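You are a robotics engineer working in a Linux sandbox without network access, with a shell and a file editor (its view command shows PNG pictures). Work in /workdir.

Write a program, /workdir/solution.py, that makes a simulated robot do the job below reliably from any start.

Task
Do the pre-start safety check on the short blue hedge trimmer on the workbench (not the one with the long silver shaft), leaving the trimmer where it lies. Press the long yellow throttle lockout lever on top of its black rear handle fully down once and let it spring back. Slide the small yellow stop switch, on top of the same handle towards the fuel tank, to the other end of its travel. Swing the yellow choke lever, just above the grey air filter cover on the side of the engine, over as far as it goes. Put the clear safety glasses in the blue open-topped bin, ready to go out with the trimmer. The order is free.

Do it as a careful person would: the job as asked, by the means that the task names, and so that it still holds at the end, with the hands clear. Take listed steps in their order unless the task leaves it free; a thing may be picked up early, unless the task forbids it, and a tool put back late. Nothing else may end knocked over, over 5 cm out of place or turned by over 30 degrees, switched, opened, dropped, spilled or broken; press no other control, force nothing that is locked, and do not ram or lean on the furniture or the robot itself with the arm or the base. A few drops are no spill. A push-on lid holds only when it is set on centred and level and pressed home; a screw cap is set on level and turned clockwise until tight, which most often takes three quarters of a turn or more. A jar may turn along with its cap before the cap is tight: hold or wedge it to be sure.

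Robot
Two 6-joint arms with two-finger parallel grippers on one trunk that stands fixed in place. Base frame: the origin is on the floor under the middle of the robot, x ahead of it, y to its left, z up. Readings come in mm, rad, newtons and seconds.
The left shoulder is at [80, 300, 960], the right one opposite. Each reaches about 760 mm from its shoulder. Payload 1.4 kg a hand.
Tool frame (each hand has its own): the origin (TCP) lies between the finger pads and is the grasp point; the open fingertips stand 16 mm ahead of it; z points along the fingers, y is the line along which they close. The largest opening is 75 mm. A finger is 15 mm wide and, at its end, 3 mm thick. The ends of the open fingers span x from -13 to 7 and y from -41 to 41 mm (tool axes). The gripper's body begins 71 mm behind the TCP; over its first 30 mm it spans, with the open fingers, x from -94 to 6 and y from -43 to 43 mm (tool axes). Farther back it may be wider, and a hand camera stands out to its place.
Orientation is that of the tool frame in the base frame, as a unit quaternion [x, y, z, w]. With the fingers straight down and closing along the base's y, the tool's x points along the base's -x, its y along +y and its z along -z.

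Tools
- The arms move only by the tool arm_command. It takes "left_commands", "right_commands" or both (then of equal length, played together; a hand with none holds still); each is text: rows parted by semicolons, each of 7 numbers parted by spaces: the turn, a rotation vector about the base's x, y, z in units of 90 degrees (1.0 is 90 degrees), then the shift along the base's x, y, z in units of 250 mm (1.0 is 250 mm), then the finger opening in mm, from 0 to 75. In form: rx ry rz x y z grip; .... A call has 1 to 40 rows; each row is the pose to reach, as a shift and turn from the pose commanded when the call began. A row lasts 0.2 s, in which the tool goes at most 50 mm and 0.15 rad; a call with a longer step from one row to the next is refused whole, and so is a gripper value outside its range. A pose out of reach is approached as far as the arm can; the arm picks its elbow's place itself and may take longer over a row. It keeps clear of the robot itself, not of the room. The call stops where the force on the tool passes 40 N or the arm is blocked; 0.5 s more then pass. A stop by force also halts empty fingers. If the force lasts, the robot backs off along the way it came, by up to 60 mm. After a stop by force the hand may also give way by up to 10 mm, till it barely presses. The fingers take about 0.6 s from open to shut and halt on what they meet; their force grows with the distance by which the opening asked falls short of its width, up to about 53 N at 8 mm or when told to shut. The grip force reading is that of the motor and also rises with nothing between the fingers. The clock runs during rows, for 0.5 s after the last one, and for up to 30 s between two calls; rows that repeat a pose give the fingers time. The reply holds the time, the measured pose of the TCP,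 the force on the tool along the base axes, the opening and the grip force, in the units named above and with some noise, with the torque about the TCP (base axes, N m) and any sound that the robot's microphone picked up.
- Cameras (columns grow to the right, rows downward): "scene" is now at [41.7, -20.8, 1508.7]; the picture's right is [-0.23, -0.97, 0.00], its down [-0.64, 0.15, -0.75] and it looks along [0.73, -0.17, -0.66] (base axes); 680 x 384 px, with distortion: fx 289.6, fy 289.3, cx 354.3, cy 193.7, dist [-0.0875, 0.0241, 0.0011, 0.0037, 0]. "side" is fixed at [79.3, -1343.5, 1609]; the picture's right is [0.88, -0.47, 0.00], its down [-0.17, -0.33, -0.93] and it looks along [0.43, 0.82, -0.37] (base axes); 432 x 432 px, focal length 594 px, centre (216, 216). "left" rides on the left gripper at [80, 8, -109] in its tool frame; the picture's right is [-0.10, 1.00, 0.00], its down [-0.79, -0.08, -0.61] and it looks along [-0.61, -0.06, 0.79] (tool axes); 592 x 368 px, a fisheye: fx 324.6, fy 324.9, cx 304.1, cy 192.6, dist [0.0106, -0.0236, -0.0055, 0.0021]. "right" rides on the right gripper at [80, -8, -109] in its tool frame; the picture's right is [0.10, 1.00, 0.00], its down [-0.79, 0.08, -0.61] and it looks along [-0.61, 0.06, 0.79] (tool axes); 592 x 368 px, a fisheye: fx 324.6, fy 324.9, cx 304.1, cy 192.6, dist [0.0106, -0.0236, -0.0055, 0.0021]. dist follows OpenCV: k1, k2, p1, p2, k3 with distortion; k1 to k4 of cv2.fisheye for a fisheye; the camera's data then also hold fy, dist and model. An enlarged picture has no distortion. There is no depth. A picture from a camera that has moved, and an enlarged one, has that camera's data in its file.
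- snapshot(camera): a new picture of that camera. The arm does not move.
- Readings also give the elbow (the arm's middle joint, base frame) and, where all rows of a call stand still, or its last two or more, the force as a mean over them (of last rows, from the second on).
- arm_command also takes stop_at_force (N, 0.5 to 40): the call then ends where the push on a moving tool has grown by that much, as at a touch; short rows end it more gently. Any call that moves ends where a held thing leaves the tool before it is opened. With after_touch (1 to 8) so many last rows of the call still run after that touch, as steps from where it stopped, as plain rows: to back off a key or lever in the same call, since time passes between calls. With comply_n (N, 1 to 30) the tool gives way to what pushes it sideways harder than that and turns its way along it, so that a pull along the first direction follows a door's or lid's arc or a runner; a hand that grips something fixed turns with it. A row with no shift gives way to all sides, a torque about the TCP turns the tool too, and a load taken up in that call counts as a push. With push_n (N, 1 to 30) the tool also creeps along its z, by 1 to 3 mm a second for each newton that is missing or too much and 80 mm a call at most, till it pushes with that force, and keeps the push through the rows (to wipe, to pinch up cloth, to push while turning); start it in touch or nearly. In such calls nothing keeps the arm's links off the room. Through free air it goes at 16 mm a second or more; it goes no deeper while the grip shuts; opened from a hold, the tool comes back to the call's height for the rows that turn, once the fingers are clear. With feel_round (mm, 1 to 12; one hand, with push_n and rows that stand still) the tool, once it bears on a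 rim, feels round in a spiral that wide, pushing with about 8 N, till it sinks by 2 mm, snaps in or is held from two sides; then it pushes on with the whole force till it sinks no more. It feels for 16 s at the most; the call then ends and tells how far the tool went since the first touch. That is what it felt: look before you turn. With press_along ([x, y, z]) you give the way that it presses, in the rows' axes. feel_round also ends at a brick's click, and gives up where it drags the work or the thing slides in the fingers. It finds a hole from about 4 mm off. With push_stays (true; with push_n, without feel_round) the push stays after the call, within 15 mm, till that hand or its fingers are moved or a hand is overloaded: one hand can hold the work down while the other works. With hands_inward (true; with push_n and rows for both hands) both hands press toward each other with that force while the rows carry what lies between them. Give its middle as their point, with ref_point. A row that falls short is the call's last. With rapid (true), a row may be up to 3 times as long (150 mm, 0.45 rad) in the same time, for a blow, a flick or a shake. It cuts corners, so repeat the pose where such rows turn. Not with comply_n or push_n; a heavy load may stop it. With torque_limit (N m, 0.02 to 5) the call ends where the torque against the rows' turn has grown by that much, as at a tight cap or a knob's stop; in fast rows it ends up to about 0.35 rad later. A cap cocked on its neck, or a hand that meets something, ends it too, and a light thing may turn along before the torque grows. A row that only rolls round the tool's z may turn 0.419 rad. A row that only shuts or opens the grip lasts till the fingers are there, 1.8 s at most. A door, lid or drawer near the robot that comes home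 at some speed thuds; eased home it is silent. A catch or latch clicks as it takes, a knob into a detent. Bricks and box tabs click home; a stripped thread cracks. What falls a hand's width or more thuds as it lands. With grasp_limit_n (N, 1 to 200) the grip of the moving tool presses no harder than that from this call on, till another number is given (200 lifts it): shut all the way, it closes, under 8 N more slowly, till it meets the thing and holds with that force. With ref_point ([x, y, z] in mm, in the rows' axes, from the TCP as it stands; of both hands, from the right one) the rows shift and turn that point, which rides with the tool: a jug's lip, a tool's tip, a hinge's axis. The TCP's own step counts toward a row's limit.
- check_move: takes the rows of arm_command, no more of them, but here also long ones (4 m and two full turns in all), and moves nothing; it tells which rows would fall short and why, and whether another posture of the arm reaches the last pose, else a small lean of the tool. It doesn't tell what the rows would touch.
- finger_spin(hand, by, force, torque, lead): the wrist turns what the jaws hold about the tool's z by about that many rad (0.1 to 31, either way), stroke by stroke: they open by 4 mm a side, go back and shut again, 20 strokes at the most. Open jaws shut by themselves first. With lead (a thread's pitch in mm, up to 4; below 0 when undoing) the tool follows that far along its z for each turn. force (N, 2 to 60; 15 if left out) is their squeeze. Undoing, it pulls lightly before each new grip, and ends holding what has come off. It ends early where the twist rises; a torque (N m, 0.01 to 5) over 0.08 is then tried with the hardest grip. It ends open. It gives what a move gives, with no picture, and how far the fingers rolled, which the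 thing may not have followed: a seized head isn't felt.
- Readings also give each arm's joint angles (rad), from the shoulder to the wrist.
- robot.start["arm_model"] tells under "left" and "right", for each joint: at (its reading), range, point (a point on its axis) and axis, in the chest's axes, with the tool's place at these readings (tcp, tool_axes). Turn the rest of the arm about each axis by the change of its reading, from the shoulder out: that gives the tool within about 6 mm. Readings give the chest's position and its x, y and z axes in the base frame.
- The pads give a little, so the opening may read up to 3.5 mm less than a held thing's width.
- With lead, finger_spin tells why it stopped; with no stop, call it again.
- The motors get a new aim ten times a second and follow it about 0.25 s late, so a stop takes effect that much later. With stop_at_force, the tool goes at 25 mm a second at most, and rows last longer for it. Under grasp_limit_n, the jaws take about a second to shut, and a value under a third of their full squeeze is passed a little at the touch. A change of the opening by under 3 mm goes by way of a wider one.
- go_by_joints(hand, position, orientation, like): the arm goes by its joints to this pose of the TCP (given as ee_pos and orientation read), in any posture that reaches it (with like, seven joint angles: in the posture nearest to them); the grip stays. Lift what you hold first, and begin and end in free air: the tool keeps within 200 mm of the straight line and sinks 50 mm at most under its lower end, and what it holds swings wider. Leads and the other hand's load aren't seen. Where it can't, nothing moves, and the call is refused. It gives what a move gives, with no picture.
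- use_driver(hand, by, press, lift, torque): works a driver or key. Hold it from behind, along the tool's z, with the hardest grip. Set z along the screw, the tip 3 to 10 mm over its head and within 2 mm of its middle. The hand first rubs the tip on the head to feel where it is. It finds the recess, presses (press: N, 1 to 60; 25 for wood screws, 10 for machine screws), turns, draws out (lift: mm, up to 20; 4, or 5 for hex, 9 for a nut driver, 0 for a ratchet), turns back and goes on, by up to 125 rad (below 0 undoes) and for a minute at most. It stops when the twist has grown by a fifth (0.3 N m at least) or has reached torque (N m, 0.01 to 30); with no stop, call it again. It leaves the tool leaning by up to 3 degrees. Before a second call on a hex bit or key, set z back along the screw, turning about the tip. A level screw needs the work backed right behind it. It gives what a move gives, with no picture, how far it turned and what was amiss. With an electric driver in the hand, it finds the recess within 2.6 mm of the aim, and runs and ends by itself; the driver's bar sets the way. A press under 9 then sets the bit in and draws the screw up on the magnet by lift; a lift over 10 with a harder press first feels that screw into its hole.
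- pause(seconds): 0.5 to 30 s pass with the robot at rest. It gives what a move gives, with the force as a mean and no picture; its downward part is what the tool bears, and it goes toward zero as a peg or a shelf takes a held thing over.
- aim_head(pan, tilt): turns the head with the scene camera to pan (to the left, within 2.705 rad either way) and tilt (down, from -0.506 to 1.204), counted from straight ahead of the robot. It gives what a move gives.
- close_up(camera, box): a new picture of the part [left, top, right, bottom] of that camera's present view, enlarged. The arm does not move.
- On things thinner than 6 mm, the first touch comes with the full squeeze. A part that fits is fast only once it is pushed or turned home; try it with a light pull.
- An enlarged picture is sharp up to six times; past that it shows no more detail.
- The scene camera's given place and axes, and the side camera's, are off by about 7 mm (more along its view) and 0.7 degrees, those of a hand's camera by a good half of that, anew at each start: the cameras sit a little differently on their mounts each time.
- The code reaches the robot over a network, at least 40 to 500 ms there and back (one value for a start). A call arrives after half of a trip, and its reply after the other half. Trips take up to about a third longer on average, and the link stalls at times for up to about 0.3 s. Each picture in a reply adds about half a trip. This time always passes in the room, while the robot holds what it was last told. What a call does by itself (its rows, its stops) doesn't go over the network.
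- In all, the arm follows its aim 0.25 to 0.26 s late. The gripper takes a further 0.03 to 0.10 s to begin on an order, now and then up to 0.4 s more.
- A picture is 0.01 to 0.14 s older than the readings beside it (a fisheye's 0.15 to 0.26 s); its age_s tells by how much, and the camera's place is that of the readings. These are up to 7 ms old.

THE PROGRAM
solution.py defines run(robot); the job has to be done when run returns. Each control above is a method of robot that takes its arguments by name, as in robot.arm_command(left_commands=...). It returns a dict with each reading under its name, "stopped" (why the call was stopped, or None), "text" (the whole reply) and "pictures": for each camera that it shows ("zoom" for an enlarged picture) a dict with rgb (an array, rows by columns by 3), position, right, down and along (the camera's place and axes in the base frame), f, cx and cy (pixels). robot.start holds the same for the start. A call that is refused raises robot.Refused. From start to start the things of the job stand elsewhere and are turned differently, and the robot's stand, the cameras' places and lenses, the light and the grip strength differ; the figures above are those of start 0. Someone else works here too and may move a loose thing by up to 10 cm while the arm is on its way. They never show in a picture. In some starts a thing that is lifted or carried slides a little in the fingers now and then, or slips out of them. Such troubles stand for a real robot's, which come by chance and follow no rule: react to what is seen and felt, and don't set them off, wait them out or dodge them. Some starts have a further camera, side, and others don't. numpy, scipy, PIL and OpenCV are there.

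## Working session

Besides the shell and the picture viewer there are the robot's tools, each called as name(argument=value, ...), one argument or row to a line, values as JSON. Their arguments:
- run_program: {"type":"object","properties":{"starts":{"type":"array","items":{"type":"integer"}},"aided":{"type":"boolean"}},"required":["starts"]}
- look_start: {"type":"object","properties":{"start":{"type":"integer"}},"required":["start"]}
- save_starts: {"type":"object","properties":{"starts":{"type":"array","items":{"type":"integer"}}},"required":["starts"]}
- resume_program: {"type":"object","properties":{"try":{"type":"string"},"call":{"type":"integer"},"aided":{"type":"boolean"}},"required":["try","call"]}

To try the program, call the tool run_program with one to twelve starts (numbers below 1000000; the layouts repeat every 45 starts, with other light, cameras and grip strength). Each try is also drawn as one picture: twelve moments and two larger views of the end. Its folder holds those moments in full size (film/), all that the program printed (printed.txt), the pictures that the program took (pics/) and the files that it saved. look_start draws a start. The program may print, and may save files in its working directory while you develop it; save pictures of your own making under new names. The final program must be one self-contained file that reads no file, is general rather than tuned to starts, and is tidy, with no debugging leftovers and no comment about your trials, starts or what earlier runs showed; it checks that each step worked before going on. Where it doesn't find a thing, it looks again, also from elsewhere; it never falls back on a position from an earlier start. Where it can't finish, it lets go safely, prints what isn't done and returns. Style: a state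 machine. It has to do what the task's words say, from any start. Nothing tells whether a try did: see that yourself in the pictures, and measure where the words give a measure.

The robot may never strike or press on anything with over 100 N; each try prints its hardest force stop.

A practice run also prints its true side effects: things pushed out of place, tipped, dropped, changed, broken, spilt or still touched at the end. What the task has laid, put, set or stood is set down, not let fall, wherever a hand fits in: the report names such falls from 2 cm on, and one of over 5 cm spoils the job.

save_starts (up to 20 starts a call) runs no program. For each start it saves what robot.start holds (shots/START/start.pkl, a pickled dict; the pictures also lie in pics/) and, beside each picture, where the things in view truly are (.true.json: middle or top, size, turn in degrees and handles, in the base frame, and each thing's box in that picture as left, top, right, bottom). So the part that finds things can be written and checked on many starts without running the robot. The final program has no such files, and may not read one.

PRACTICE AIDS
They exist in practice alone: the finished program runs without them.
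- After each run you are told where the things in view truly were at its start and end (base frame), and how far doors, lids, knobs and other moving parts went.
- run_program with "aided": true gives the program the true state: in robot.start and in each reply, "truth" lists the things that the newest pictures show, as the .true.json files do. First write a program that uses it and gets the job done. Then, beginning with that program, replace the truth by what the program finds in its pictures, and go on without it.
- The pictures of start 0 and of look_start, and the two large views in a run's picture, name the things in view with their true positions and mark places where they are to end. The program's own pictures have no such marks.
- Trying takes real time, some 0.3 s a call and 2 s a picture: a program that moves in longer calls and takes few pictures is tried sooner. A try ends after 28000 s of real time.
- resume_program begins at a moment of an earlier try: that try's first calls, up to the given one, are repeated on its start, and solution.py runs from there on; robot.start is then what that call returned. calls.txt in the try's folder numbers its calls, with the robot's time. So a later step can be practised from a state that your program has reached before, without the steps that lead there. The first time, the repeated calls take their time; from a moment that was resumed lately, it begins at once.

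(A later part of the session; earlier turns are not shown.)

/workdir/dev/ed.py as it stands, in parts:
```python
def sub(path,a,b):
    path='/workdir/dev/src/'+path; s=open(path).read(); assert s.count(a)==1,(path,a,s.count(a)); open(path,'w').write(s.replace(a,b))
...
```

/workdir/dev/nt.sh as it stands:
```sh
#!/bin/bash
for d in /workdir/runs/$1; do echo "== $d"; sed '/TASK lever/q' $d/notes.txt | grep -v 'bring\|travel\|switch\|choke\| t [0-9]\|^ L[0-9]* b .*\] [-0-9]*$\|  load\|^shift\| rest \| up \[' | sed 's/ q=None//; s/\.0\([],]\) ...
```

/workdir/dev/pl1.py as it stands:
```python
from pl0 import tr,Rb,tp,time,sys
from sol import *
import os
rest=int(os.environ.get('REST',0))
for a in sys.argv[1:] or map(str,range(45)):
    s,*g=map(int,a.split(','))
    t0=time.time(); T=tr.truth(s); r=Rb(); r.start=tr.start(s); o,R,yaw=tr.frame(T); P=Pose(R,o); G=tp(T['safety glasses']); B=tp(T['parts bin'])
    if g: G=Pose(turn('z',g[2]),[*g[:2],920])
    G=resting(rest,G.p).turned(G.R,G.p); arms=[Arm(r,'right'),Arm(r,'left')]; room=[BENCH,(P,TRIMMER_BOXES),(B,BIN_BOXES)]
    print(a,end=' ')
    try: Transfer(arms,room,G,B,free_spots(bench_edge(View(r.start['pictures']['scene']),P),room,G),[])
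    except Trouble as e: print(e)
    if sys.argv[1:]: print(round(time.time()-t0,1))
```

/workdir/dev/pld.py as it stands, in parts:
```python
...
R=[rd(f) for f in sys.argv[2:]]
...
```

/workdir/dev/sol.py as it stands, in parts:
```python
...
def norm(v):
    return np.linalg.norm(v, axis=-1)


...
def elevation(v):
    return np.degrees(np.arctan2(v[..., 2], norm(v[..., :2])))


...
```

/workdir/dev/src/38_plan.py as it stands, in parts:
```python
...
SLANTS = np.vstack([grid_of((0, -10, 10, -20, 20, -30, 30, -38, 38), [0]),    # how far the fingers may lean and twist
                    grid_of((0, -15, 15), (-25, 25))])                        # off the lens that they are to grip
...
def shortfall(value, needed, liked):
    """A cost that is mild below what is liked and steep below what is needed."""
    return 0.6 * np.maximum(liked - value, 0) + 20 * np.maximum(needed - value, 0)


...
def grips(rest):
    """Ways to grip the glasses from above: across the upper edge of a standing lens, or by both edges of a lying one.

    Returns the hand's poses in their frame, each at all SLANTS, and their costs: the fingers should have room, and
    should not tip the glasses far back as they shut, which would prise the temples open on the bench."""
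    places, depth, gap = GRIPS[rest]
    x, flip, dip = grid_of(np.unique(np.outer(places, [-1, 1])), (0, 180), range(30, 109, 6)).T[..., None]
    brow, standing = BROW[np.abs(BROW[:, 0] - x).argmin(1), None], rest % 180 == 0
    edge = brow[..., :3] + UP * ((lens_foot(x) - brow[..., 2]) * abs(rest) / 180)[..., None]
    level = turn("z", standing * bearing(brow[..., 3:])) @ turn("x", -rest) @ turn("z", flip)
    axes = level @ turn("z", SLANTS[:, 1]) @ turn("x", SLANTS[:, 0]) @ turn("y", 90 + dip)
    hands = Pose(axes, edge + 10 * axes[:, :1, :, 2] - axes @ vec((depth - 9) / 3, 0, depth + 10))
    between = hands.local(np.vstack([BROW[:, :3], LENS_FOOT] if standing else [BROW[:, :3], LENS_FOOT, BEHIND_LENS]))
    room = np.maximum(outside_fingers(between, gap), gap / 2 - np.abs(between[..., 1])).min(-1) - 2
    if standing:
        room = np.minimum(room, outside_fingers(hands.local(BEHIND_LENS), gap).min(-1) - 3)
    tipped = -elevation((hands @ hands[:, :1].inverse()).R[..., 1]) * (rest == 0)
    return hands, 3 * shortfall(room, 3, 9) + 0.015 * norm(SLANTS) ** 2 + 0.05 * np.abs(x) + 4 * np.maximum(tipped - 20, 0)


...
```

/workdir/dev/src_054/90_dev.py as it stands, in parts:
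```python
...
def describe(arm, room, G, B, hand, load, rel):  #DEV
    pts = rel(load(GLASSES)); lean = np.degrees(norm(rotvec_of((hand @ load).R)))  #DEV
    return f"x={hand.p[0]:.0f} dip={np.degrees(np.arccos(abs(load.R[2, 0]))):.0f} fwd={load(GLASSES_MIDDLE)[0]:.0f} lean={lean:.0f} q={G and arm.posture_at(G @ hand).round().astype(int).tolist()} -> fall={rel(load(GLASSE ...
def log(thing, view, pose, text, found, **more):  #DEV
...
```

run_program(
  starts=[294,306,314,298,293,285],
)

```text
start 294: the program ran to its end; ended at 173 s after 121 calls; force stops 0; side effects: none; picture: runs/056_start294/film.png
truly, at the start (base frame, mm): short hedge trimmer throttle lockout lever middle [690.0, 263.0, 1046.0], turned to -0.0 degrees (shut 0.0, open 9.0); short hedge trimmer stop switch middle [690.0, 204.0, 1065.0], slid to -0.0 (shut 0.0, open 11.0); short hedge trimmer choke lever middle [628.0, -8.0, 1065.0], turned to 0.0 degrees (shut 0.0, open 45.0); safety glasses middle [494.0, -108.0, 941.0], turned -97.0 degrees; parts bin middle [714.0, -461.0, 982.0], turned -15.0 degrees; safety glasses right temple middle [517.0, -115.0, 947.0], turned to -0.0 degrees (shut 0.0, open 88.0); safety glasses left temple middle [525.0, -107.0, 947.0], turned to -0.0 degrees (shut 0.0, open 88.0); short hedge trimmer throttle trigger middle [690.0, 225.0, 1012.0], turned to -0.0 degrees (shut 0.0, open 22.0); short hedge trimmer primer bulb middle [632.0, 51.0, 995.0], slid to -0.0 (shut 0.0, open 6.0); short hedge trimmer spark plug boot middle [655.0, -77.0, 1036.0], turned to -0.0 degrees (shut 0.0, open 38.0); short hedge trimmer filter cover knob middle [586.0, -2.0, 1023.0], turned to 0.0 degrees (shut 0.0, open 90.0); short hedge trimmer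 fuel cap middle [690.0, 123.0, 1062.0], turned -90.0 degrees; short hedge trimmer air filter cover middle [601.0, -2.0, 1024.0], turned to 0.0 degrees (shut 0.0, open 100.0); short hedge trimmer starter handle middle [645.0, 88.0, 1123.0], slid to -0.0 (shut 0.0, open 450.0); short hedge trimmer middle [692.0, 79.0, 1024.0], turned -90.0 degrees
truly, at the end (base frame, mm): short hedge trimmer throttle lockout lever middle [690.0, 263.0, 1046.0], turned to -0.0 degrees (shut 0.0, open 9.0); short hedge trimmer stop switch middle [690.0, 193.0, 1067.0], slid to 11.0 (shut 0.0, open 11.0); short hedge trimmer choke lever middle [620.0, -1.0, 1065.0], turned to 45.0 degrees (shut 0.0, open 45.0); safety glasses middle [725.0, -507.0, 944.0], turned -68.0 degrees; parts bin middle [715.0, -461.0, 982.0], turned -15.0 degrees
truly, parts that move: short hedge trimmer throttle lockout lever turns from 0 (shut) to 9 (open) degrees: -0 at the start, -0 to 9 on the way, -0 at the end; short hedge trimmer stop switch slides from 0 (shut) to 11 (open) mm: -0 at the start, -0 to 11 on the way, 11 at the end; short hedge trimmer choke lever turns from 0 (shut) to 45 (open) degrees: 0 at the start, 0 to 45 on the way, 45 at the end; safety glasses right temple turns from 0 (shut) to 88 (open) degrees: -0 at the start, -0 to 0.7 on the way, 0.2 at the end; safety glasses left temple turns from 0 (shut) to 88 (open) degrees: -0 at the start, -0 to 0.1 on the way, -0 at the end; short hedge trimmer throttle trigger turns from 0 (shut) to 22 (open) degrees: -0 at the start, -0 to -0 on the way, -0 at the end; short hedge trimmer primer bulb slides from 0 (shut) to 6 (open) mm: -0 at the start, -0 to -0 on the way, -0 at the end; short hedge trimmer spark plug boot turns from 0 (shut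) to 38 (open) degrees: -0 at the start, -0 to -0 on the way, -0 at the end
The whole job is done.

start 306: the program ran to its end; ended at 352 s after 202 calls; force stops 0; side effects: none; picture: runs/056_start306/film.png
truly, at the start (base frame, mm): short hedge trimmer throttle lockout lever middle [740.0, 338.0, 1046.0], turned to -0.0 degrees (shut 0.0, open 9.0); short hedge trimmer stop switch middle [740.0, 279.0, 1065.0], slid to -0.0 (shut 0.0, open 11.0); short hedge trimmer choke lever middle [678.0, 67.0, 1065.0], turned to 0.0 degrees (shut 0.0, open 45.0); safety glasses middle [549.0, 10.0, 941.0], turned 103.0 degrees; parts bin middle [751.0, -378.0, 982.0], turned -146.0 degrees; safety glasses right temple middle [525.0, 9.0, 947.0], turned to -0.0 degrees (shut 0.0, open 88.0); safety glasses left temple middle [520.0, -1.0, 947.0], turned to 0.0 degrees (shut 0.0, open 88.0); short hedge trimmer primer bulb middle [682.0, 126.0, 995.0], slid to -0.0 (shut 0.0, open 6.0); short hedge trimmer filter cover knob middle [636.0, 73.0, 1023.0], turned to 0.0 degrees (shut 0.0, open 90.0); short hedge trimmer air filter cover middle [651.0, 73.0, 1024.0], turned to 0.0 degrees (shut 0.0, open 100.0); short hedge trimmer throttle trigger middle [740.0, 300.0, 1012.0], turned to -0.0 degrees (shut 0.0, open 22.0); short hedge trimmer fuel cap middle [740.0, 198.0, 1062.0], turned -90.0 degrees; short hedge trimmer starter handle middle [695.0, 163.0, 1123.0], slid to -0.0 (shut 0.0, open 450.0); short hedge trimmer middle [742.0, 154.0, 1024.0], turned -90.0 degrees
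truly, at the end (base frame, mm): short hedge trimmer throttle lockout lever middle [740.0, 338.0, 1046.0], turned to -0.0 degrees (shut 0.0, open 9.0); short hedge trimmer stop switch middle [740.0, 268.0, 1067.0], slid to 11.0 (shut 0.0, open 11.0); short hedge trimmer choke lever middle [670.0, 74.0, 1065.0], turned to 45.0 degrees (shut 0.0, open 45.0); safety glasses middle [778.0, -376.0, 945.0], turned 125.0 degrees; parts bin middle [751.0, -378.0, 982.0], turned -146.0 degrees
truly, parts that move: short hedge trimmer throttle lockout lever turns from 0 (shut) to 9 (open) degrees: -0 at the start, -0 to 9 on the way, -0 at the end; short hedge trimmer stop switch slides from 0 (shut) to 11 (open) mm: -0 at the start, -0 to 11 on the way, 11 at the end; short hedge trimmer choke lever turns from 0 (shut) to 45 (open) degrees: 0 at the start, 0 to 45 on the way, 45 at the end; safety glasses right temple turns from 0 (shut) to 88 (open) degrees: -0 at the start, -0 to 0.2 on the way, -0 at the end; safety glasses left temple turns from 0 (shut) to 88 (open) degrees: 0 at the start, 0 to 28.8 on the way, 26.6 at the end; short hedge trimmer primer bulb slides from 0 (shut) to 6 (open) mm: -0 at the start, -0 to -0 on the way, -0 at the end; short hedge trimmer filter cover knob turns from 0 (shut) to 90 (open) degrees: 0 at the start, 0 to 0 on the way, 0 at the end; short hedge trimmer air filter cover turns from 0 (shut) to 100 (open) degrees: 0 at the start, 0 to 0 on the way, 0 at the end
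Trouble: the hand could not be lined up with the glasses.
The whole job is done.

start 314: the program ran to its end; ended at 287 s after 189 calls; force stops 0; side effects: safety glasses was let fall 3 cm into its place; picture: runs/056_start314/film.png
truly, at the start (base frame, mm): short hedge trimmer throttle lockout lever middle [733.0, 320.0, 1046.0], turned to -0.0 degrees (shut 0.0, open 9.0); short hedge trimmer choke lever middle [671.0, 49.0, 1065.0], turned to 0.0 degrees (shut 0.0, open 45.0); safety glasses middle [711.0, -202.0, 941.0], turned -169.0 degrees; parts bin middle [716.0, -388.0, 982.0], turned 6.0 degrees; safety glasses right temple middle [712.0, -226.0, 947.0], turned to -0.0 degrees (shut 0.0, open 88.0); safety glasses left temple middle [722.0, -231.0, 947.0], turned to -0.0 degrees (shut 0.0, open 88.0); short hedge trimmer primer bulb middle [675.0, 108.0, 995.0], slid to -0.0 (shut 0.0, open 6.0); short hedge trimmer throttle trigger middle [733.0, 282.0, 1012.0], turned to -0.0 degrees (shut 0.0, open 22.0); short hedge trimmer filter cover knob middle [629.0, 55.0, 1023.0], turned to 0.0 degrees (shut 0.0, open 90.0); short hedge trimmer air filter cover middle [644.0, 55.0, 1024.0], turned to 0.0 degrees (shut 0.0, open 100.0); short hedge trimmer fuel cap middle [733.0, 180.0, 1062.0], turned -90.0 degrees; short hedge trimmer starter handle middle [688.0, 145.0, 1123.0], slid to -0.0 (shut 0.0, open 450.0); short hedge trimmer middle [735.0, 136.0, 1024.0], turned -90.0 degrees; short hedge trimmer spark plug boot middle [698.0, -20.0, 1036.0], turned to -0.0 degrees (shut 0.0, open 38.0)
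truly, at the end (base frame, mm): short hedge trimmer throttle lockout lever middle [733.0, 320.0, 1046.0], turned to -0.0 degrees (shut 0.0, open 9.0); short hedge trimmer stop switch middle [733.0, 250.0, 1067.0], slid to 11.0 (shut 0.0, open 11.0); short hedge trimmer choke lever middle [663.0, 56.0, 1065.0], turned to 45.0 degrees (shut 0.0, open 45.0); safety glasses middle [694.0, -335.0, 945.0], turned -136.0 degrees; parts bin middle [708.0, -386.0, 982.0], turned 10.0 degrees
truly, parts that move: short hedge trimmer throttle lockout lever turns from 0 (shut) to 9 (open) degrees: -0 at the start, -0 to 9 on the way, -0 at the end; short hedge trimmer choke lever turns from 0 (shut) to 45 (open) degrees: 0 at the start, 0 to 45 on the way, 45 at the end; safety glasses right temple turns from 0 (shut) to 88 (open) degrees: -0 at the start, -0 to 0.6 on the way, 0.6 at the end; safety glasses left temple turns from 0 (shut) to 88 (open) degrees: -0 at the start, -0 to 0.7 on the way, 0.7 at the end; short hedge trimmer primer bulb slides from 0 (shut) to 6 (open) mm: -0 at the start, -0 to -0 on the way, -0 at the end; short hedge trimmer throttle trigger turns from 0 (shut) to 22 (open) degrees: -0 at the start, -0 to -0 on the way, -0 at the end; short hedge trimmer filter cover knob turns from 0 (shut) to 90 (open) degrees: 0 at the start, 0 to 0 on the way, 0 at the end; short hedge trimmer air filter cover turns from 0 (shut) to 100 (open) degrees: 0 at the start, 0 to 0.4 on the way, 0.4 at the end
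Trouble: the glasses could not be recognised from the hand.
Trouble: the glasses could not be recognised from the hand.
The whole job is done.

start 298: the program ran to its end; ended at 328 s after 201 calls; force stops 0; side effects: none; picture: runs/056_start298/film.png
truly, at the start (base frame, mm): short hedge trimmer throttle lockout lever middle [740.0, 337.0, 1046.0], turned to -0.0 degrees (shut 0.0, open 9.0); short hedge trimmer choke lever middle [678.0, 66.0, 1065.0], turned to 0.0 degrees (shut 0.0, open 45.0); safety glasses middle [566.0, -120.0, 941.0], turned -116.0 degrees; parts bin middle [727.0, -383.0, 982.0], turned 157.0 degrees; safety glasses right temple middle [586.0, -135.0, 947.0], turned to -0.0 degrees (shut 0.0, open 88.0); safety glasses left temple middle [596.0, -130.0, 947.0], turned to -0.0 degrees (shut 0.0, open 88.0); short hedge trimmer primer bulb middle [682.0, 125.0, 995.0], slid to -0.0 (shut 0.0, open 6.0); short hedge trimmer filter cover knob middle [636.0, 72.0, 1023.0], turned to 0.0 degrees (shut 0.0, open 90.0); short hedge trimmer throttle trigger middle [740.0, 299.0, 1012.0], turned to -0.0 degrees (shut 0.0, open 22.0); short hedge trimmer air filter cover middle [651.0, 72.0, 1024.0], turned to 0.0 degrees (shut 0.0, open 100.0); short hedge trimmer fuel cap middle [740.0, 197.0, 1062.0], turned -90.0 degrees; short hedge trimmer starter handle middle [695.0, 162.0, 1123.0], slid to -0.0 (shut 0.0, open 450.0); short hedge trimmer middle [742.0, 153.0, 1024.0], turned -90.0 degrees
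truly, at the end (base frame, mm): short hedge trimmer throttle lockout lever middle [740.0, 337.0, 1046.0], turned to -0.0 degrees (shut 0.0, open 9.0); short hedge trimmer stop switch middle [740.0, 267.0, 1067.0], slid to 11.0 (shut 0.0, open 11.0); short hedge trimmer choke lever middle [670.0, 73.0, 1065.0], turned to 45.0 degrees (shut 0.0, open 45.0); safety glasses middle [746.0, -397.0, 945.0], turned -120.0 degrees; parts bin middle [727.0, -383.0, 982.0], turned 157.0 degrees
truly, parts that move: short hedge trimmer throttle lockout lever turns from 0 (shut) to 9 (open) degrees: -0 at the start, -0 to 9 on the way, -0 at the end; short hedge trimmer choke lever turns from 0 (shut) to 45 (open) degrees: 0 at the start, 0 to 45 on the way, 45 at the end; safety glasses right temple turns from 0 (shut) to 88 (open) degrees: -0 at the start, -0 to 0.9 on the way, 0.6 at the end; safety glasses left temple turns from 0 (shut) to 88 (open) degrees: -0 at the start, -0 to 1.1 on the way, 0 at the end; short hedge trimmer primer bulb slides from 0 (shut) to 6 (open) mm: -0 at the start, -0 to -0 on the way, -0 at the end; short hedge trimmer filter cover knob turns from 0 (shut) to 90 (open) degrees: 0 at the start, 0 to 0 on the way, 0 at the end; short hedge trimmer throttle trigger turns from 0 (shut) to 22 (open) degrees: -0 at the start, -0 to -0 on the way, -0 at the end; short hedge trimmer air filter cover turns from 0 (shut) to 100 (open) degrees: 0 at the start, 0 to 0 on the way, 0 at the end
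Trouble: the glasses could not be recognised from the hand.
The whole job is done.

start 293: the program ran to its end; ended at 367 s after 213 calls; force stops 0; side effects: safety glasses was let fall 4 cm into its place; picture: runs/056_start293/film.png
truly, at the start (base frame, mm): short hedge trimmer throttle lockout lever middle [740.0, 298.0, 1046.0], turned to -0.0 degrees (shut 0.0, open 9.0); short hedge trimmer stop switch middle [740.0, 239.0, 1065.0], slid to -0.0 (shut 0.0, open 11.0); short hedge trimmer choke lever middle [678.0, 27.0, 1065.0], turned to 0.0 degrees (shut 0.0, open 45.0); safety glasses middle [552.0, -105.0, 941.0], turned 73.0 degrees; parts bin middle [773.0, -396.0, 982.0], turned 109.0 degrees; safety glasses left temple middle [522.0, -100.0, 947.0], turned to -0.0 degrees (shut 0.0, open 88.0); safety glasses right temple middle [531.0, -94.0, 947.0], turned to 0.0 degrees (shut 0.0, open 88.0); short hedge trimmer throttle trigger middle [740.0, 260.0, 1012.0], turned to -0.0 degrees (shut 0.0, open 22.0); short hedge trimmer primer bulb middle [682.0, 86.0, 995.0], slid to -0.0 (shut 0.0, open 6.0); short hedge trimmer filter cover knob middle [636.0, 33.0, 1023.0], turned to 0.0 degrees (shut 0.0, open 90.0); short hedge trimmer air filter cover middle [651.0, 33.0, 1024.0], turned to 0.0 degrees (shut 0.0, open 100.0); short hedge trimmer fuel cap middle [740.0, 158.0, 1062.0], turned -90.0 degrees; short hedge trimmer starter handle middle [695.0, 123.0, 1123.0], slid to -0.0 (shut 0.0, open 450.0); short hedge trimmer spark plug boot middle [705.0, -42.0, 1036.0], turned to -0.0 degrees (shut 0.0, open 38.0); short hedge trimmer middle [742.0, 114.0, 1024.0], turned -90.0 degrees
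truly, at the end (base frame, mm): short hedge trimmer throttle lockout lever middle [740.0, 298.0, 1046.0], turned to -0.0 degrees (shut 0.0, open 9.0); short hedge trimmer stop switch middle [740.0, 228.0, 1067.0], slid to 11.0 (shut 0.0, open 11.0); short hedge trimmer choke lever middle [670.0, 34.0, 1065.0], turned to 45.0 degrees (shut 0.0, open 45.0); safety glasses middle [774.0, -397.0, 944.0], turned -19.0 degrees; parts bin middle [773.0, -396.0, 982.0], turned 109.0 degrees
truly, parts that move: short hedge trimmer throttle lockout lever turns from 0 (shut) to 9 (open) degrees: -0 at the start, -0 to 9 on the way, -0 at the end; short hedge trimmer stop switch slides from 0 (shut) to 11 (open) mm: -0 at the start, -0 to 11 on the way, 11 at the end; short hedge trimmer choke lever turns from 0 (shut) to 45 (open) degrees: 0 at the start, 0 to 45 on the way, 45 at the end; safety glasses left temple turns from 0 (shut) to 88 (open) degrees: -0 at the start, -0 to 1.3 on the way, -0 at the end; safety glasses right temple turns from 0 (shut) to 88 (open) degrees: 0 at the start, 0 to 0.2 on the way, -0 at the end; short hedge trimmer throttle trigger turns from 0 (shut) to 22 (open) degrees: -0 at the start, -0 to -0 on the way, -0 at the end; short hedge trimmer primer bulb slides from 0 (shut) to 6 (open) mm: -0 at the start, -0 to -0 on the way, -0 at the end; short hedge trimmer filter cover knob turns from 0 (shut) to 90 (open) degrees: 0 at the start, 0 to 0 on the way, 0 at the end
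Trouble: the glasses could not be recognised from the hand.
The whole job is done.

start 285: the program ran to its end; ended at 187 s after 116 calls; force stops 0; side effects: none; picture: runs/056_start285/film.png
truly, at the start (base frame, mm): short hedge trimmer throttle lockout lever middle [679.0, -438.0, 1046.0], turned to -0.0 degrees (shut 0.0, open 9.0); short hedge trimmer stop switch middle [637.0, -480.0, 1065.0], slid to -0.0 (shut 0.0, open 11.0); short hedge trimmer choke lever middle [444.0, -586.0, 1065.0], turned to 0.0 degrees (shut 0.0, open 45.0); safety glasses middle [300.0, -580.0, 941.0], turned 23.0 degrees; parts bin middle [167.0, -877.0, 982.0], turned 112.0 degrees; safety glasses right temple middle [295.0, -556.0, 947.0], turned to -0.0 degrees (shut 0.0, open 88.0); short hedge trimmer filter cover knob middle [418.0, -552.0, 1023.0], turned to 0.0 degrees (shut 0.0, open 90.0); short hedge trimmer air filter cover middle [429.0, -563.0, 1024.0], turned to 0.0 degrees (shut 0.0, open 100.0); short hedge trimmer primer bulb middle [488.0, -547.0, 995.0], slid to -0.0 (shut 0.0, open 6.0); short hedge trimmer middle [550.0, -570.0, 1024.0], turned -135.0 degrees; short hedge trimmer starter handle middle [524.0, -531.0, 1123.0], slid to -0.0 (shut 0.0, open 450.0); short hedge trimmer spark plug boot middle [414.0, -654.0, 1036.0], turned to -0.0 degrees (shut 0.0, open 38.0); short hedge trimmer throttle trigger middle [652.0, -465.0, 1012.0], turned to -0.0 degrees (shut 0.0, open 22.0); short hedge trimmer fuel cap middle [580.0, -537.0, 1062.0], turned -135.0 degrees
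truly, at the end (base frame, mm): short hedge trimmer throttle lockout lever middle [679.0, -438.0, 1046.0], turned to -0.0 degrees (shut 0.0, open 9.0); short hedge trimmer stop switch middle [629.0, -488.0, 1067.0], slid to 11.0 (shut 0.0, open 11.0); short hedge trimmer choke lever middle [443.0, -575.0, 1065.0], turned to 45.0 degrees (shut 0.0, open 45.0); safety glasses middle [231.0, -843.0, 945.0], turned 137.0 degrees; parts bin middle [167.0, -877.0, 982.0], turned 112.0 degrees; short hedge trimmer filter cover knob middle [418.0, -552.0, 1023.0], turned to 0.0 degrees (shut 0.0, open 90.0); short hedge trimmer air filter cover middle [428.0, -562.0, 1024.0], turned to 0.5 degrees (shut 0.0, open 100.0); short hedge trimmer starter handle middle [524.0, -531.0, 1123.0], slid to -0.0 (shut 0.0, open 450.0); short hedge trimmer primer bulb middle [488.0, -547.0, 995.0], slid to -0.0 (shut 0.0, open 6.0)
truly, parts that move: short hedge trimmer throttle lockout lever turns from 0 (shut) to 9 (open) degrees: -0 at the start, -0 to 9 on the way, -0 at the end; short hedge trimmer stop switch slides from 0 (shut) to 11 (open) mm: -0 at the start, -0 to 11 on the way, 11 at the end; short hedge trimmer choke lever turns from 0 (shut) to 45 (open) degrees: 0 at the start, 0 to 45 on the way, 45 at the end; safety glasses right temple turns from 0 (shut) to 88 (open) degrees: -0 at the start, -0 to 0.7 on the way, 0.4 at the end; short hedge trimmer filter cover knob turns from 0 (shut) to 90 (open) degrees: 0 at the start, 0 to 0 on the way, 0 at the end; short hedge trimmer air filter cover turns from 0 (shut) to 100 (open) degrees: 0 at the start, 0 to 0.5 on the way, 0.5 at the end; short hedge trimmer primer bulb slides from 0 (shut) to 6 (open) mm: -0 at the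 start, -0 to -0 on the way, -0 at the end; short hedge trimmer starter handle slides from 0 (shut) to 450 (open) mm: -0 at the start, -0 to -0 on the way, -0 at the end
The whole job is done.
```

```bash
cd /workdir/dev; ./nt.sh '056_start306' 90;  ./nt.sh '056_start293' 90; ./nt.sh '056_start314' 90; grep -h 'way out' /workdir/runs/056*/notes.txt
```

```text
== /workdir/runs/056_start306
TASK glasses 1|edge -212.0 0.29|direct 59 890|plan 0 59 24 x=-12 dip=78 lean=20 q=[27 51 43 63 -4 110] -> fall=31 low=-12 tilt=78 roll=7 clear=15 q=[5 60 34 25 29 22]| L4 g 0.94 j=20/3 tip=[-9 17 74]| L5 g 0.87 j=8/3 tip=[-5 -6 49]| L6 g 0.80 j=5/1 tip=[ -7 -13 59]| L7 g 0.81 j=4/0 tip=[-14 -6 50]| L8 g 0.79 j=2/0 tip=[ -7 -10 51]| L9 g 0.87 j=3/1 tip=[ -6 -13 27]|TROUBLE the hand could not be lined up with the glasses|TASK glasses 2|edge -212.0 0.29|direct 98 895|staged 58 x=-24 dip=90 lean=0 -> fall=19 low=-12 tilt=65 roll=-3 clear=9 q=[9 57 39 28 37 18]|stage right [ 553. -256. 946.] 87 [ -4. 39. 61. 60. -32. -72.]|plan 0 58 14 x=-30 dip=56 lean=20 q=[28 42 59 42 -20 -57] -> fall=48 low=32 tilt=28 roll=5 clear=15 q=[4 59 34 27 25 19]| L14 g 0.94 j=21/5 tip=[-44 27 60]| L15 g 0.78 j=4/1 tip=[-33 -12 48]| L16 g 0.77 j=2/1 tip=[-28 -24 18]|gap 4.3|way out [0. 0. 0.] 42.0 42.0 36.0 30.0| L17 g held 0.71/0.67 j=7/4 tip=[-24 -13 12]|release [ 1.9 1.8 -3.2] 4.2 [0. 0.6 0.1]|[]|gap 0.2|TASK glasses 3|edge -208.0 0.28|direct 40 1785|plan 0 40 20 x=30 dip=61 lean=20 q=[14 46 53 55 32 85] -> fall=10 low=-4 tilt=28 roll=9 clear=5 q=[3 61 32 33 18 24]| L84 g 0.57 j=27/3 tip=[ 34 -15 70]| L85 g 0.61 j=7/1 tip=[38 -9 43]| L86 g 0.63 j=3/1 tip=[ 29 -23 23]| L87 g 0.79 j=5/1 tip=[ 26 -23 17]|gap 3.9|way out [-18. 18. 0.] 1.0 26.0 49.0 80.0| L88 g held 0.39/0.37 LOST j=5/6 tip=[ 22 -16 19]| L89 b 0.81/0.90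 j=32/4 tip=[ 143 -146 161]| L90 g held 0.75/0.70 j=7/6 tip=[ 24 -16 23]|re 25 f12| L91 g held 0.60/0.60 j=5/2 tip=[ 19 -15 21]| L93 b 0.68/0.67 LOST j=14/1 tip=[-20 -43 217]| L94 g held 0.45/0.45 LOST j=2/1 tip=[ 21 -15 22]| L96 b 0.95/0.87 j=14/1 tip=[-28 -38 152]|re 23 f12| L97 g held 0.50/0.50 LOST j=1/1 tip=[ 19 -15 21]| L99 b 0.96/0.85 j=9/1 tip=[-29 -47 126]|re 23 f11| L101 b 0.79/0.88 j=9/1 tip=[-35 -49 70]|re 25 f12|release [ 2.4 -0.5 -19.6] 3.7 [7.8 0.7 4.2]|[]|gap 0.0| L102 b 0.89/0.83 j=38/5 tip=[ 61 -124 291]| pale 966 1.0|[]|TASK lever 1|
== /workdir/runs/056_start293
TASK glasses 1|edge -216.0 0.3|direct 112 1105|staged 75 x=45 dip=90 lean=0 -> fall=24 low=-11 tilt=65 roll=-20 clear=2 q=[-10 59 31 24 -1 -23]|stage right [ 558. -355. 947.] -108 [ 1. 32. 73. 62. 39. 103.]|plan 0 75 5 x=17 dip=54 lean=10 q=[17 44 52 58 -27 -60] -> fall=42 low=27 tilt=33 roll=-20 clear=2 q=[-10 60 30 25 3 -21]| L4 g 0.87 j=14/3 tip=[-16 3 83]| L5 g 0.85 j=3/1 tip=[ 6 -18 46]| L6 g 0.77 j=1/1 tip=[ 22 -21 20]|gap 4.0|way out [0. 0. 0.] 42.0 42.0 20.0 31.0| L7 g held 0.77/0.77 j=3/3 tip=[ 22 -15 16]|release [-0.3 1.4 -0.8] 4.0 [-2.2 0.7 0.8]|[]|gap 0.0|TASK glasses 2|edge -216.0 0.3|direct 67 2520|staged 58 x=45 dip=90 lean=0 -> fall=24 low=-12 tilt=66 roll=-23 clear=2 q=[-10 59 33 22 4 -23]|stage right [ 573. -293. 947.] -145 [ -2. 33. 71. 46. -21. -31.]|plan 0 58 4 x=1 dip=54 lean=10 q=[-12 34 68 59 -32 -75] -> fall=68 low=52 tilt=33 roll=-21 clear=1 q=[-9 59 30 28 11 -18]| L12 g 0.86 j=21/4 tip=[ 40 -32 78]| L13 g 0.83 j=2/0 tip=[ 8 -24 46]| L14 g 0.85 j=2/1 tip=[ -7 -16 20]|gap 3.6|way out [0. 0. 0.] 38.0 38.0 59.0 58.0| L15 g held 0.75/0.75 j=4/2 tip=[ -7 -20 15]|release [ 0.6 -1.2 -0.7] 3.6 [-0.4 -0.4 3.2]|[]|gap 0.0|TASK glasses 3|edge -216.0 0.3|direct 54 2009|plan 0 54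 14 x=46 dip=90 lean=20 q=[-7 29 77 55 0 88] -> fall=24 low=-12 tilt=66 roll=-22 clear=2 q=[-9 58 34 22 7 -22]| L20 g 0.95 j=21/4 tip=[ 70 -33 83]| L21 g 0.14 LOST j=3/1 tip=[ 44 -19 51]|TROUBLE the glasses could not be recognised from the hand|TASK glasses 4|edge -216.0 0.3|direct 145 1753|staged 63 x=45 dip=90 lean=0 -> fall=24 low=-12 tilt=65 roll=-22 clear=2 q=[-9 59 32 24 8 -21]|stage right [ 559. -230. 947.] -126 [ 3. 30. 77. 45. -31. -43.]|plan 0 63 7 x=-0 dip=48 lean=10 q=[6 47 52 39 -5 -20] -> fall=69 low=56 tilt=29 roll=-22 clear=1 q=[-9 59 29 29 14 -18]| L26 g 0.84 j=19/2 tip=[ 41 -34 83]| L27 g 0.87 j=3/1 tip=[ 7 -20 42]| L28 g 0.87 j=1/0 tip=[ 7 -20 50]| L29 g 0.77 j=1/1 tip=[ -4 -19 18]|gap 3.9|way out [0. 0. 0.] 63.0 63.0 20.0 151.0| L30 g held 0.78/0.78 j=3/3 tip=[ -8 -19 16]|release [ 0.2 1.4 -3.5] 3.9 [-8.6 0.9 -2.5]|[]|gap 0.0|TASK glasses 5|edge -216.0 0.3|direct 58 1531|plan 0 58 15 x=45 dip=85 lean=20 q=[-3 27 80 54 -7 86] -> fall=26 low=-12 tilt=72 roll=-24 clear=2 q=[-10 59 32 23 0 -26]| L35 g 0.89 j=20/4 tip=[ 69 -35 85]| L36 g 0.90 j=2/0 tip=[ 45 -20 55]| L37 g 0.75 j=4/1 tip=[34 -9 20]|gap 5.0|way out [0. 0. 0.] 46.0 46.0 82.0 53.0| L38 g held 0.70/0.69 j=5/6 tip=[ 36 -10 18]| L39 b 0.87/1.00 j=18/5 tip=[ 51 188 170]| L40 g held 0.81/0.81 j=4/3 tip=[ 33 -12 19]|re 157 f43| L41 g held 0.70/0.70 j=2/1 tip=[ 33 -13 21]| L43 b 0.68/0.20 LOST j=9/1 tip=[ -4 50 274]| L44 g held 0.73/0.73 j=1/1 tip=[ 32 -14 21]| L46 b 0.96/0.37 LOST j=14/2 tip=[-18 37 241]| L47 g held 0.84/0.84 j=1/2 tip=[ 32 -13 21]| L49 b 0.91/0.77 j=11/2 tip=[-24 27 193]|re 119 f38| L51 b 0.99/0.30 LOST j=4/1 tip=[-29 22 134]|release [ 4.4 4. -14.6] 5.0 [-16.8 2.6 -4.4]|[]|gap 0.0| L52 b 0.91/0.92 j=11/2 tip=[ 27 76 234]| pale 678 0.86|[]|TASK lever 1|
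== /workdir/runs/056_start314
TASK glasses 1|edge -156.0 0.3|direct 227 498|staged 91 x=44 dip=85 lean=0 -> fall=22 low=-12 tilt=68 roll=-17 clear=4 q=[-3 57 33 28 14 -12]|stage right [ 638. -196. 944.] -139 [ 3. 38. 65. 48. -30. -71.]|plan 0 91 22 x=49 dip=61 lean=30 q=[12 46 57 31 -1 -43] -> fall=62 low=55 tilt=21 roll=12 clear=1 q=[-2 55 31 38 1 15]| L4 g 0.78 j=14/5 tip=[ 91 -17 90]| L5 g 0.88 j=6/0 tip=[ 57 -11 38]| L6 g 0.85 j=1/1 tip=[58 -7 44]| L7 g 0.77 j=5/1 tip=[38 -1 18]|gap 3.6|way out [0. 0. 0.] 25.0 25.0 12.0 140.0| L8 g held 0.76/0.51 LOST j=12/10 tip=[52 -4 27]|release [-0.1 0.7 -7. ] 3.6 [-12.1 1.2 -2.1]|[]|gap 0.0|TASK glasses 2|edge -156.0 0.3|direct 190 633|staged 229 x=40 dip=48 lean=0 -> fall=36 low=27 tilt=20 roll=-15 clear=3 q=[-3 58 32 28 14 -9]|plan 0 190 31 x=-41 dip=44 lean=10 q=[12 50 54 24 13 23] -> fall=45 low=38 tilt=14 roll=9 clear=2 q=[-10 59 32 27 -27 -3]| L13 g 0.84 j=16/3 tip=[-13 -29 86]| L14 g 0.60 j=3/2 tip=[-32 -14 46]| L15 g 0.42 LOST j=8/2 tip=[-53 -16 17]|TROUBLE the glasses could not be recognised from the hand|TASK glasses 3|edge -156.0 0.3|direct 219 644|staged 203 x=-47 dip=75 lean=0 -> fall=26 low=-0 tilt=46 roll=12 clear=1 q=[-6 59 31 29 -20 3]|stage right [ 622. -181. 945.] -60 [ 5. 48. 52. 60. -53. -89.]|plan 0 203 71 x=-41 dip=44 lean=10 q=[12 50 54 24 13 23] -> fall=54 low=48 tilt=12 roll=5 clear=1 q=[-10 58 30 34 -37 -15]| L20 g 0.82 j=16/3 tip=[-12 -29 86]| L21 g 0.62 j=2/1 tip=[-31 -12 43]| L22 g 0.44 LOST j=11/0 tip=[-54 -20 20]|TROUBLE the glasses could not be recognised from the hand|TASK glasses 4|edge -156.0 0.3|direct 216 632|staged 235 x=47 dip=49 lean=0 -> fall=50 low=50 tilt=2 roll=-2 clear=2 q=[-2 56 30 39 4 1]|plan 0 216 14 x=-19 dip=43 lean=10 q=[8 48 53 31 -7 8] -> fall=55 low=47 tilt=17 roll=6 clear=2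 q=[-9 58 31 34 -36 -14]| L27 g 0.88 j=14/4 tip=[ 11 -20 88]| L28 g 0.88 j=3/1 tip=[-12 -13 46]| L29 g 0.77 j=5/3 tip=[-27 -19 17]|gap 4.6|way out [0. 0. 0.] 27.0 27.0 11.0 75.0| L30 g held 0.68/0.68 j=1/3 tip=[-28 -17 18]| L31 b 0.86/0.84 j=13/4 tip=[-182 -62 160]| L32 g held 0.71/0.71 j=1/1 tip=[-28 -16 19]|re 202 f55| L33 g held 0.54/0.54 j=1/3 tip=[-27 -17 20]| L35 b 0.00/0.00 LOST j=0/0 tip=[-35 77 264]| L36 g held 0.59/0.59 j=1/1 tip=[-28 -16 20]| L38 b 0.00/0.00 LOST j=0/0 tip=[-17 73 221]| L39 g held 0.68/0.68 j=6/4 tip=[-33 -13 20]| L41 b 0.93/0.67 j=9/1 tip=[-11 82 184]|re 202 f55| L43 b 0.99/0.30 LOST j=8/1 tip=[ 7 80 124]|release [-8.3 -1.4 -0.9] 4.5 [10.7 -2.6 3.7]|[]|gap 0.0| L44 b 0.90/0.90 j=31/9 tip=[-80 45 278]| pale 592 0.69|[]|TASK lever 1|
way out [0. 0. 0.] 25.0 25.0 24.0 49.0
way out [0. 0. 0.] 42.0 42.0 20.0 31.0
way out [0. 0. 0.] 38.0 38.0 59.0 58.0
way out [0. 0. 0.] 63.0 63.0 20.0 151.0
way out [0. 0. 0.] 46.0 46.0 82.0 53.0
way out [6. 0. 0.] 50.0 44.0 63.0 30.0
way out [-18.  -6.   0.] 9.0 25.0 54.0 32.0
way out [0. 0. 0.] 37.0 37.0 35.0 47.0
way out [0. 0. 0.] 44.0 44.0 82.0 58.0
way out [0. 0. 0.] 42.0 42.0 36.0 30.0
way out [-18.  18.   0.] 1.0 26.0 49.0 80.0
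way out [0. 0. 0.] 25.0 25.0 12.0 140.0
way out [0. 0. 0.] 27.0 27.0 11.0 75.0
```

```bash
cd /workdir/dev; cat lh.py; sed -n '/L16 /,/L84 /p' /workdir/runs/056_start306/notes.txt | cut -c1-110 | grep -v '0\.[234][0-9] rest' | head -40; python3 lh.py 056_306:16,17,84
```

```text
from lg import *
ims=[]; cache={}
for a in sys.argv[1:]:
    run,i=a.split(':'); run=run.replace('_','_start'); L=cache.setdefault(run,None) or load(run); cache[run]=L
    for i in i.split(','):
        im=picture(L[int(i)]); im=cv2.resize(im,(494,307),interpolation=cv2.INTER_AREA); cv2.putText(im,run[9:]+':'+i,(5,20),0,.6,(255,255,0),2); ims.append(im)
sheet(ims,3)
 L16 g 0.77 j=2/1 tip=[-28 -24  18] gap=26
gap 4.3
way out [0. 0. 0.] 42.0 42.0 36.0 30.0
  load 4.3 []
 L17 g held 0.71/0.67 j=7/4 tip=[-24 -13  12] gap=4
  travel right 18 [91. 30. 24.]
release [ 1.9  1.8 -3.2] 4.2 [0.  0.6 0.1]
[]
gap 0.2
  travel right 24 [143. 173.  42.]
 L18 t 114/118 [729 205 912] 1
   switch 0.02 70 61 39 18 -2 -17 -22
   choke 0.00 437 417 387 350 307 259 208
TASK glasses 3
 L19 b 0.97/0.88 [ 758 -375  900] -146
 L20 g 0.68 rest 0 [ 563 -231  915] 92
 L21 g 0.55 up [0.02 0.   1.  ] hid 0.0 LOST [ 563 -231  914] 92
 L23 g 0.30 up [ 0.02  0.97 -0.25] hid 0.7 LOST [ 815 -162  947] 174
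 L24 g 0.51 rest -90 [ 848 -161  954] 1
 L25 g 0.32 up [ 0.01  1.   -0.01] hid 1.0 LOST [836 -85 946] -2
 L28 g 0.42 up [-0.04  0.99  0.1 ] hid 0.0 LOST [ 693 -247  934] 25
 L29 g 0.52 rest 90 [863 -81 938] 173
 L30 g 0.39 up [-0.   -1.    0.01] hid 1.0 LOST [854  -3 952] 173
 L31 g 0.55 rest -90 [ 855 -162  949] 2
 L32 g 0.33 up [-0.03 -1.    0.08] hid 0.6 LOST [ 814 -160  944] -5
 L34 g 0.67 rest 0 [ 563 -231  914] 92
 L35 g 0.54 up [0.02 0.   1.  ] hid 0.0 LOST [ 563 -231  914] 92
 L39 g 0.56 rest 0 [868 193 921] 12
 L40 g 0.39 up [-0.04 -0.09  1.  ] hid 1.0 LOST [880 185 926] 32
 L41 g 0.58 rest 90 [803 -74 941] 170
 L42 g 0.42 up [ 0.04 -1.    0.01] hid 1.0 LOST [847  -2 954] 172
 L46 g 0.32 up [ 0.01  1.   -0.03] hid 1.0 LOST [821 -84 946] -3
 L47 g 0.62 rest 90 [846 -85 947] -1
 L48 g 0.32 up [-0.01 -1.    0.04] hid 0.6 LOST [ 821 -160  950] -2
 L49 g 0.54 rest -90 [ 855 -162  948] 1
 L50 g 0.33 up [-0.04 -1.    0.08] hid 0.6 LOST [ 814 -161  944] -4
 L52 g 0.35 up [ 0.06 -0.12 -0.99] hid 1.0 LOST [ 808 -100  968] -16
 L54 g 0.29 up [-0.01  0.04 -1.  ] hid 1.0 LOST [1000  106  962] -80
 L55 g 0.53 rest 90 [741 177 939] 9
 L56 g 0.45 up [-0.04  1.    0.  ] hid 1.0 LOST [742 178 944] 9
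(307, 1482, 3)
```

View /workdir/dev/v.png

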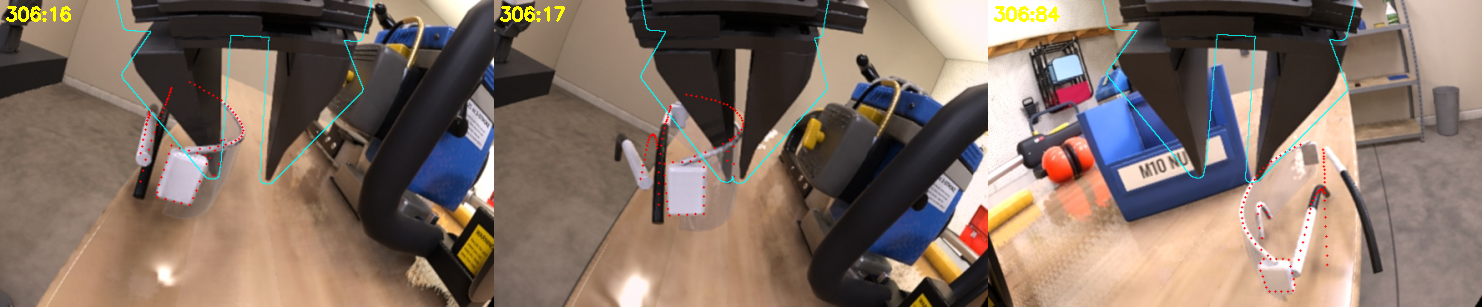

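```bash
cd /workdir/dev; nproc; run(){ for k in 0 1 2 3; do (python3 pl1.py $(seq $k 4 44) > pl_$k.txt 2>&1 &) ; done; sleep 5; while pgrep -f pl1.py >/dev/null; do sleep 2; done; cat pl_[0-3].txt > $1; }
python3 - <<'E'
from ed import *
sub('90_dev.py','lean={lean:.0f} q','lean={lean:.0f} back={-elevation((hand @ load).R[:, 1]):.0f} q')
E
./build.sh; time run plC.txt
python3 - <<'E'
from ed import *
sub('38_plan.py','''    return hands, 3 * shortfall(room, 3, 9) + 0.015 * norm(SLANTS) ** 2 + 0.05 * np.abs(x) + 4 * np.maximum(tipped - 20, 0)''','''    return hands, 3 * shortfall(room, 3, 9) + 0.015 * norm(SLANTS) ** 2 + 0.05 * np.abs(x) + 3 * np.maximum(tipped - 10, 0)''')
E
./build.sh; run plD.txt
for f in plC plD; do grep '^plan' $f.txt | grep -o 'back=[-0-9]*' | sort -t= -k2 -n | uniq -c | tr '\n' ' '; echo; grep -c '^stage ' $f.txt; done; python3 pld.py 14 plC.txt plD.txt
```

```text
2
      1 back=-20       2 back=-19       2 back=-16      10 back=-10       1 back=-9       3 back=-8       8 back=-0       3 back=0       2 back=9       7 back=10       1 back=18       4 back=19       1 back=20 
4
      1 back=-20       2 back=-19       3 back=-16      10 back=-10       1 back=-9       3 back=-8       9 back=-0       3 back=0       3 back=9       9 back=10       1 back=18 
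5
4 33 x24 d79 f15 lo-12 c8 t45 > 33 x24 d79 f15 lo-12 c8 t45
24 105 x46 d85 f30 lo-0 c2 t62 > 105 x46 d85 f30 lo-0 c2 t62
28 S68 x-34 d85 f26 lo-13 c2 t69 > S80 x-34 d85 f27 lo-12 c2 t70
32 32 x-23 d84 f16 lo-12 c6 t48 > 37 x28 d45 f9 lo2 c3 t19
36 S72 x-15 d72 f18 lo-12 c6 t50 > S69 x-44 d85 f18 lo-12 c13 t74
44 S86 x44 d85 f20 lo-12 c2 t66 > S86 x44 d85 f20 lo-12 c2 t66
25 27 x24 d84 f15 lo-12 c8 t45 > 27 x24 d84 f15 lo-12 c8 t45
29 29 x24 d84 f15 lo-12 c9 t46 > 29 x24 d84 f15 lo-12 c9 t46
30 58 x26 d73 f16 lo-3 c1 t33 > S30 x-37 d74 f16 lo-12 c14 t49
15 30 x-12 d78 f18 lo-12 c8 t50 > 30 x-12 d78 f17 lo-12 c7 t49
23 S102 x44 d80 f29 lo-11 c2 t79 > S114 x45 d85 f29 lo-6 c1 t63
31 127 x-47 d75 f34 lo11 c1 t48 > 127 x-47 d75 f34 lo11 c1 t48
real	2m16.198s
user	0m0.285s
sys	0m0.170s
```

```bash
cd /workdir/dev; grep -n 'tipped - ' src/38_plan.py ../solution.py | cut -c1-60; pgrep -f pl1.py; ./build.sh; cp -r src src_057; ls /workdir/runs | tail -2
```

```text
src/38_plan.py:47:    return hands, 3 * shortfall(room, 3, 9
../solution.py:1172:    return hands, 3 * shortfall(room, 3,
056_start306
056_start314
```

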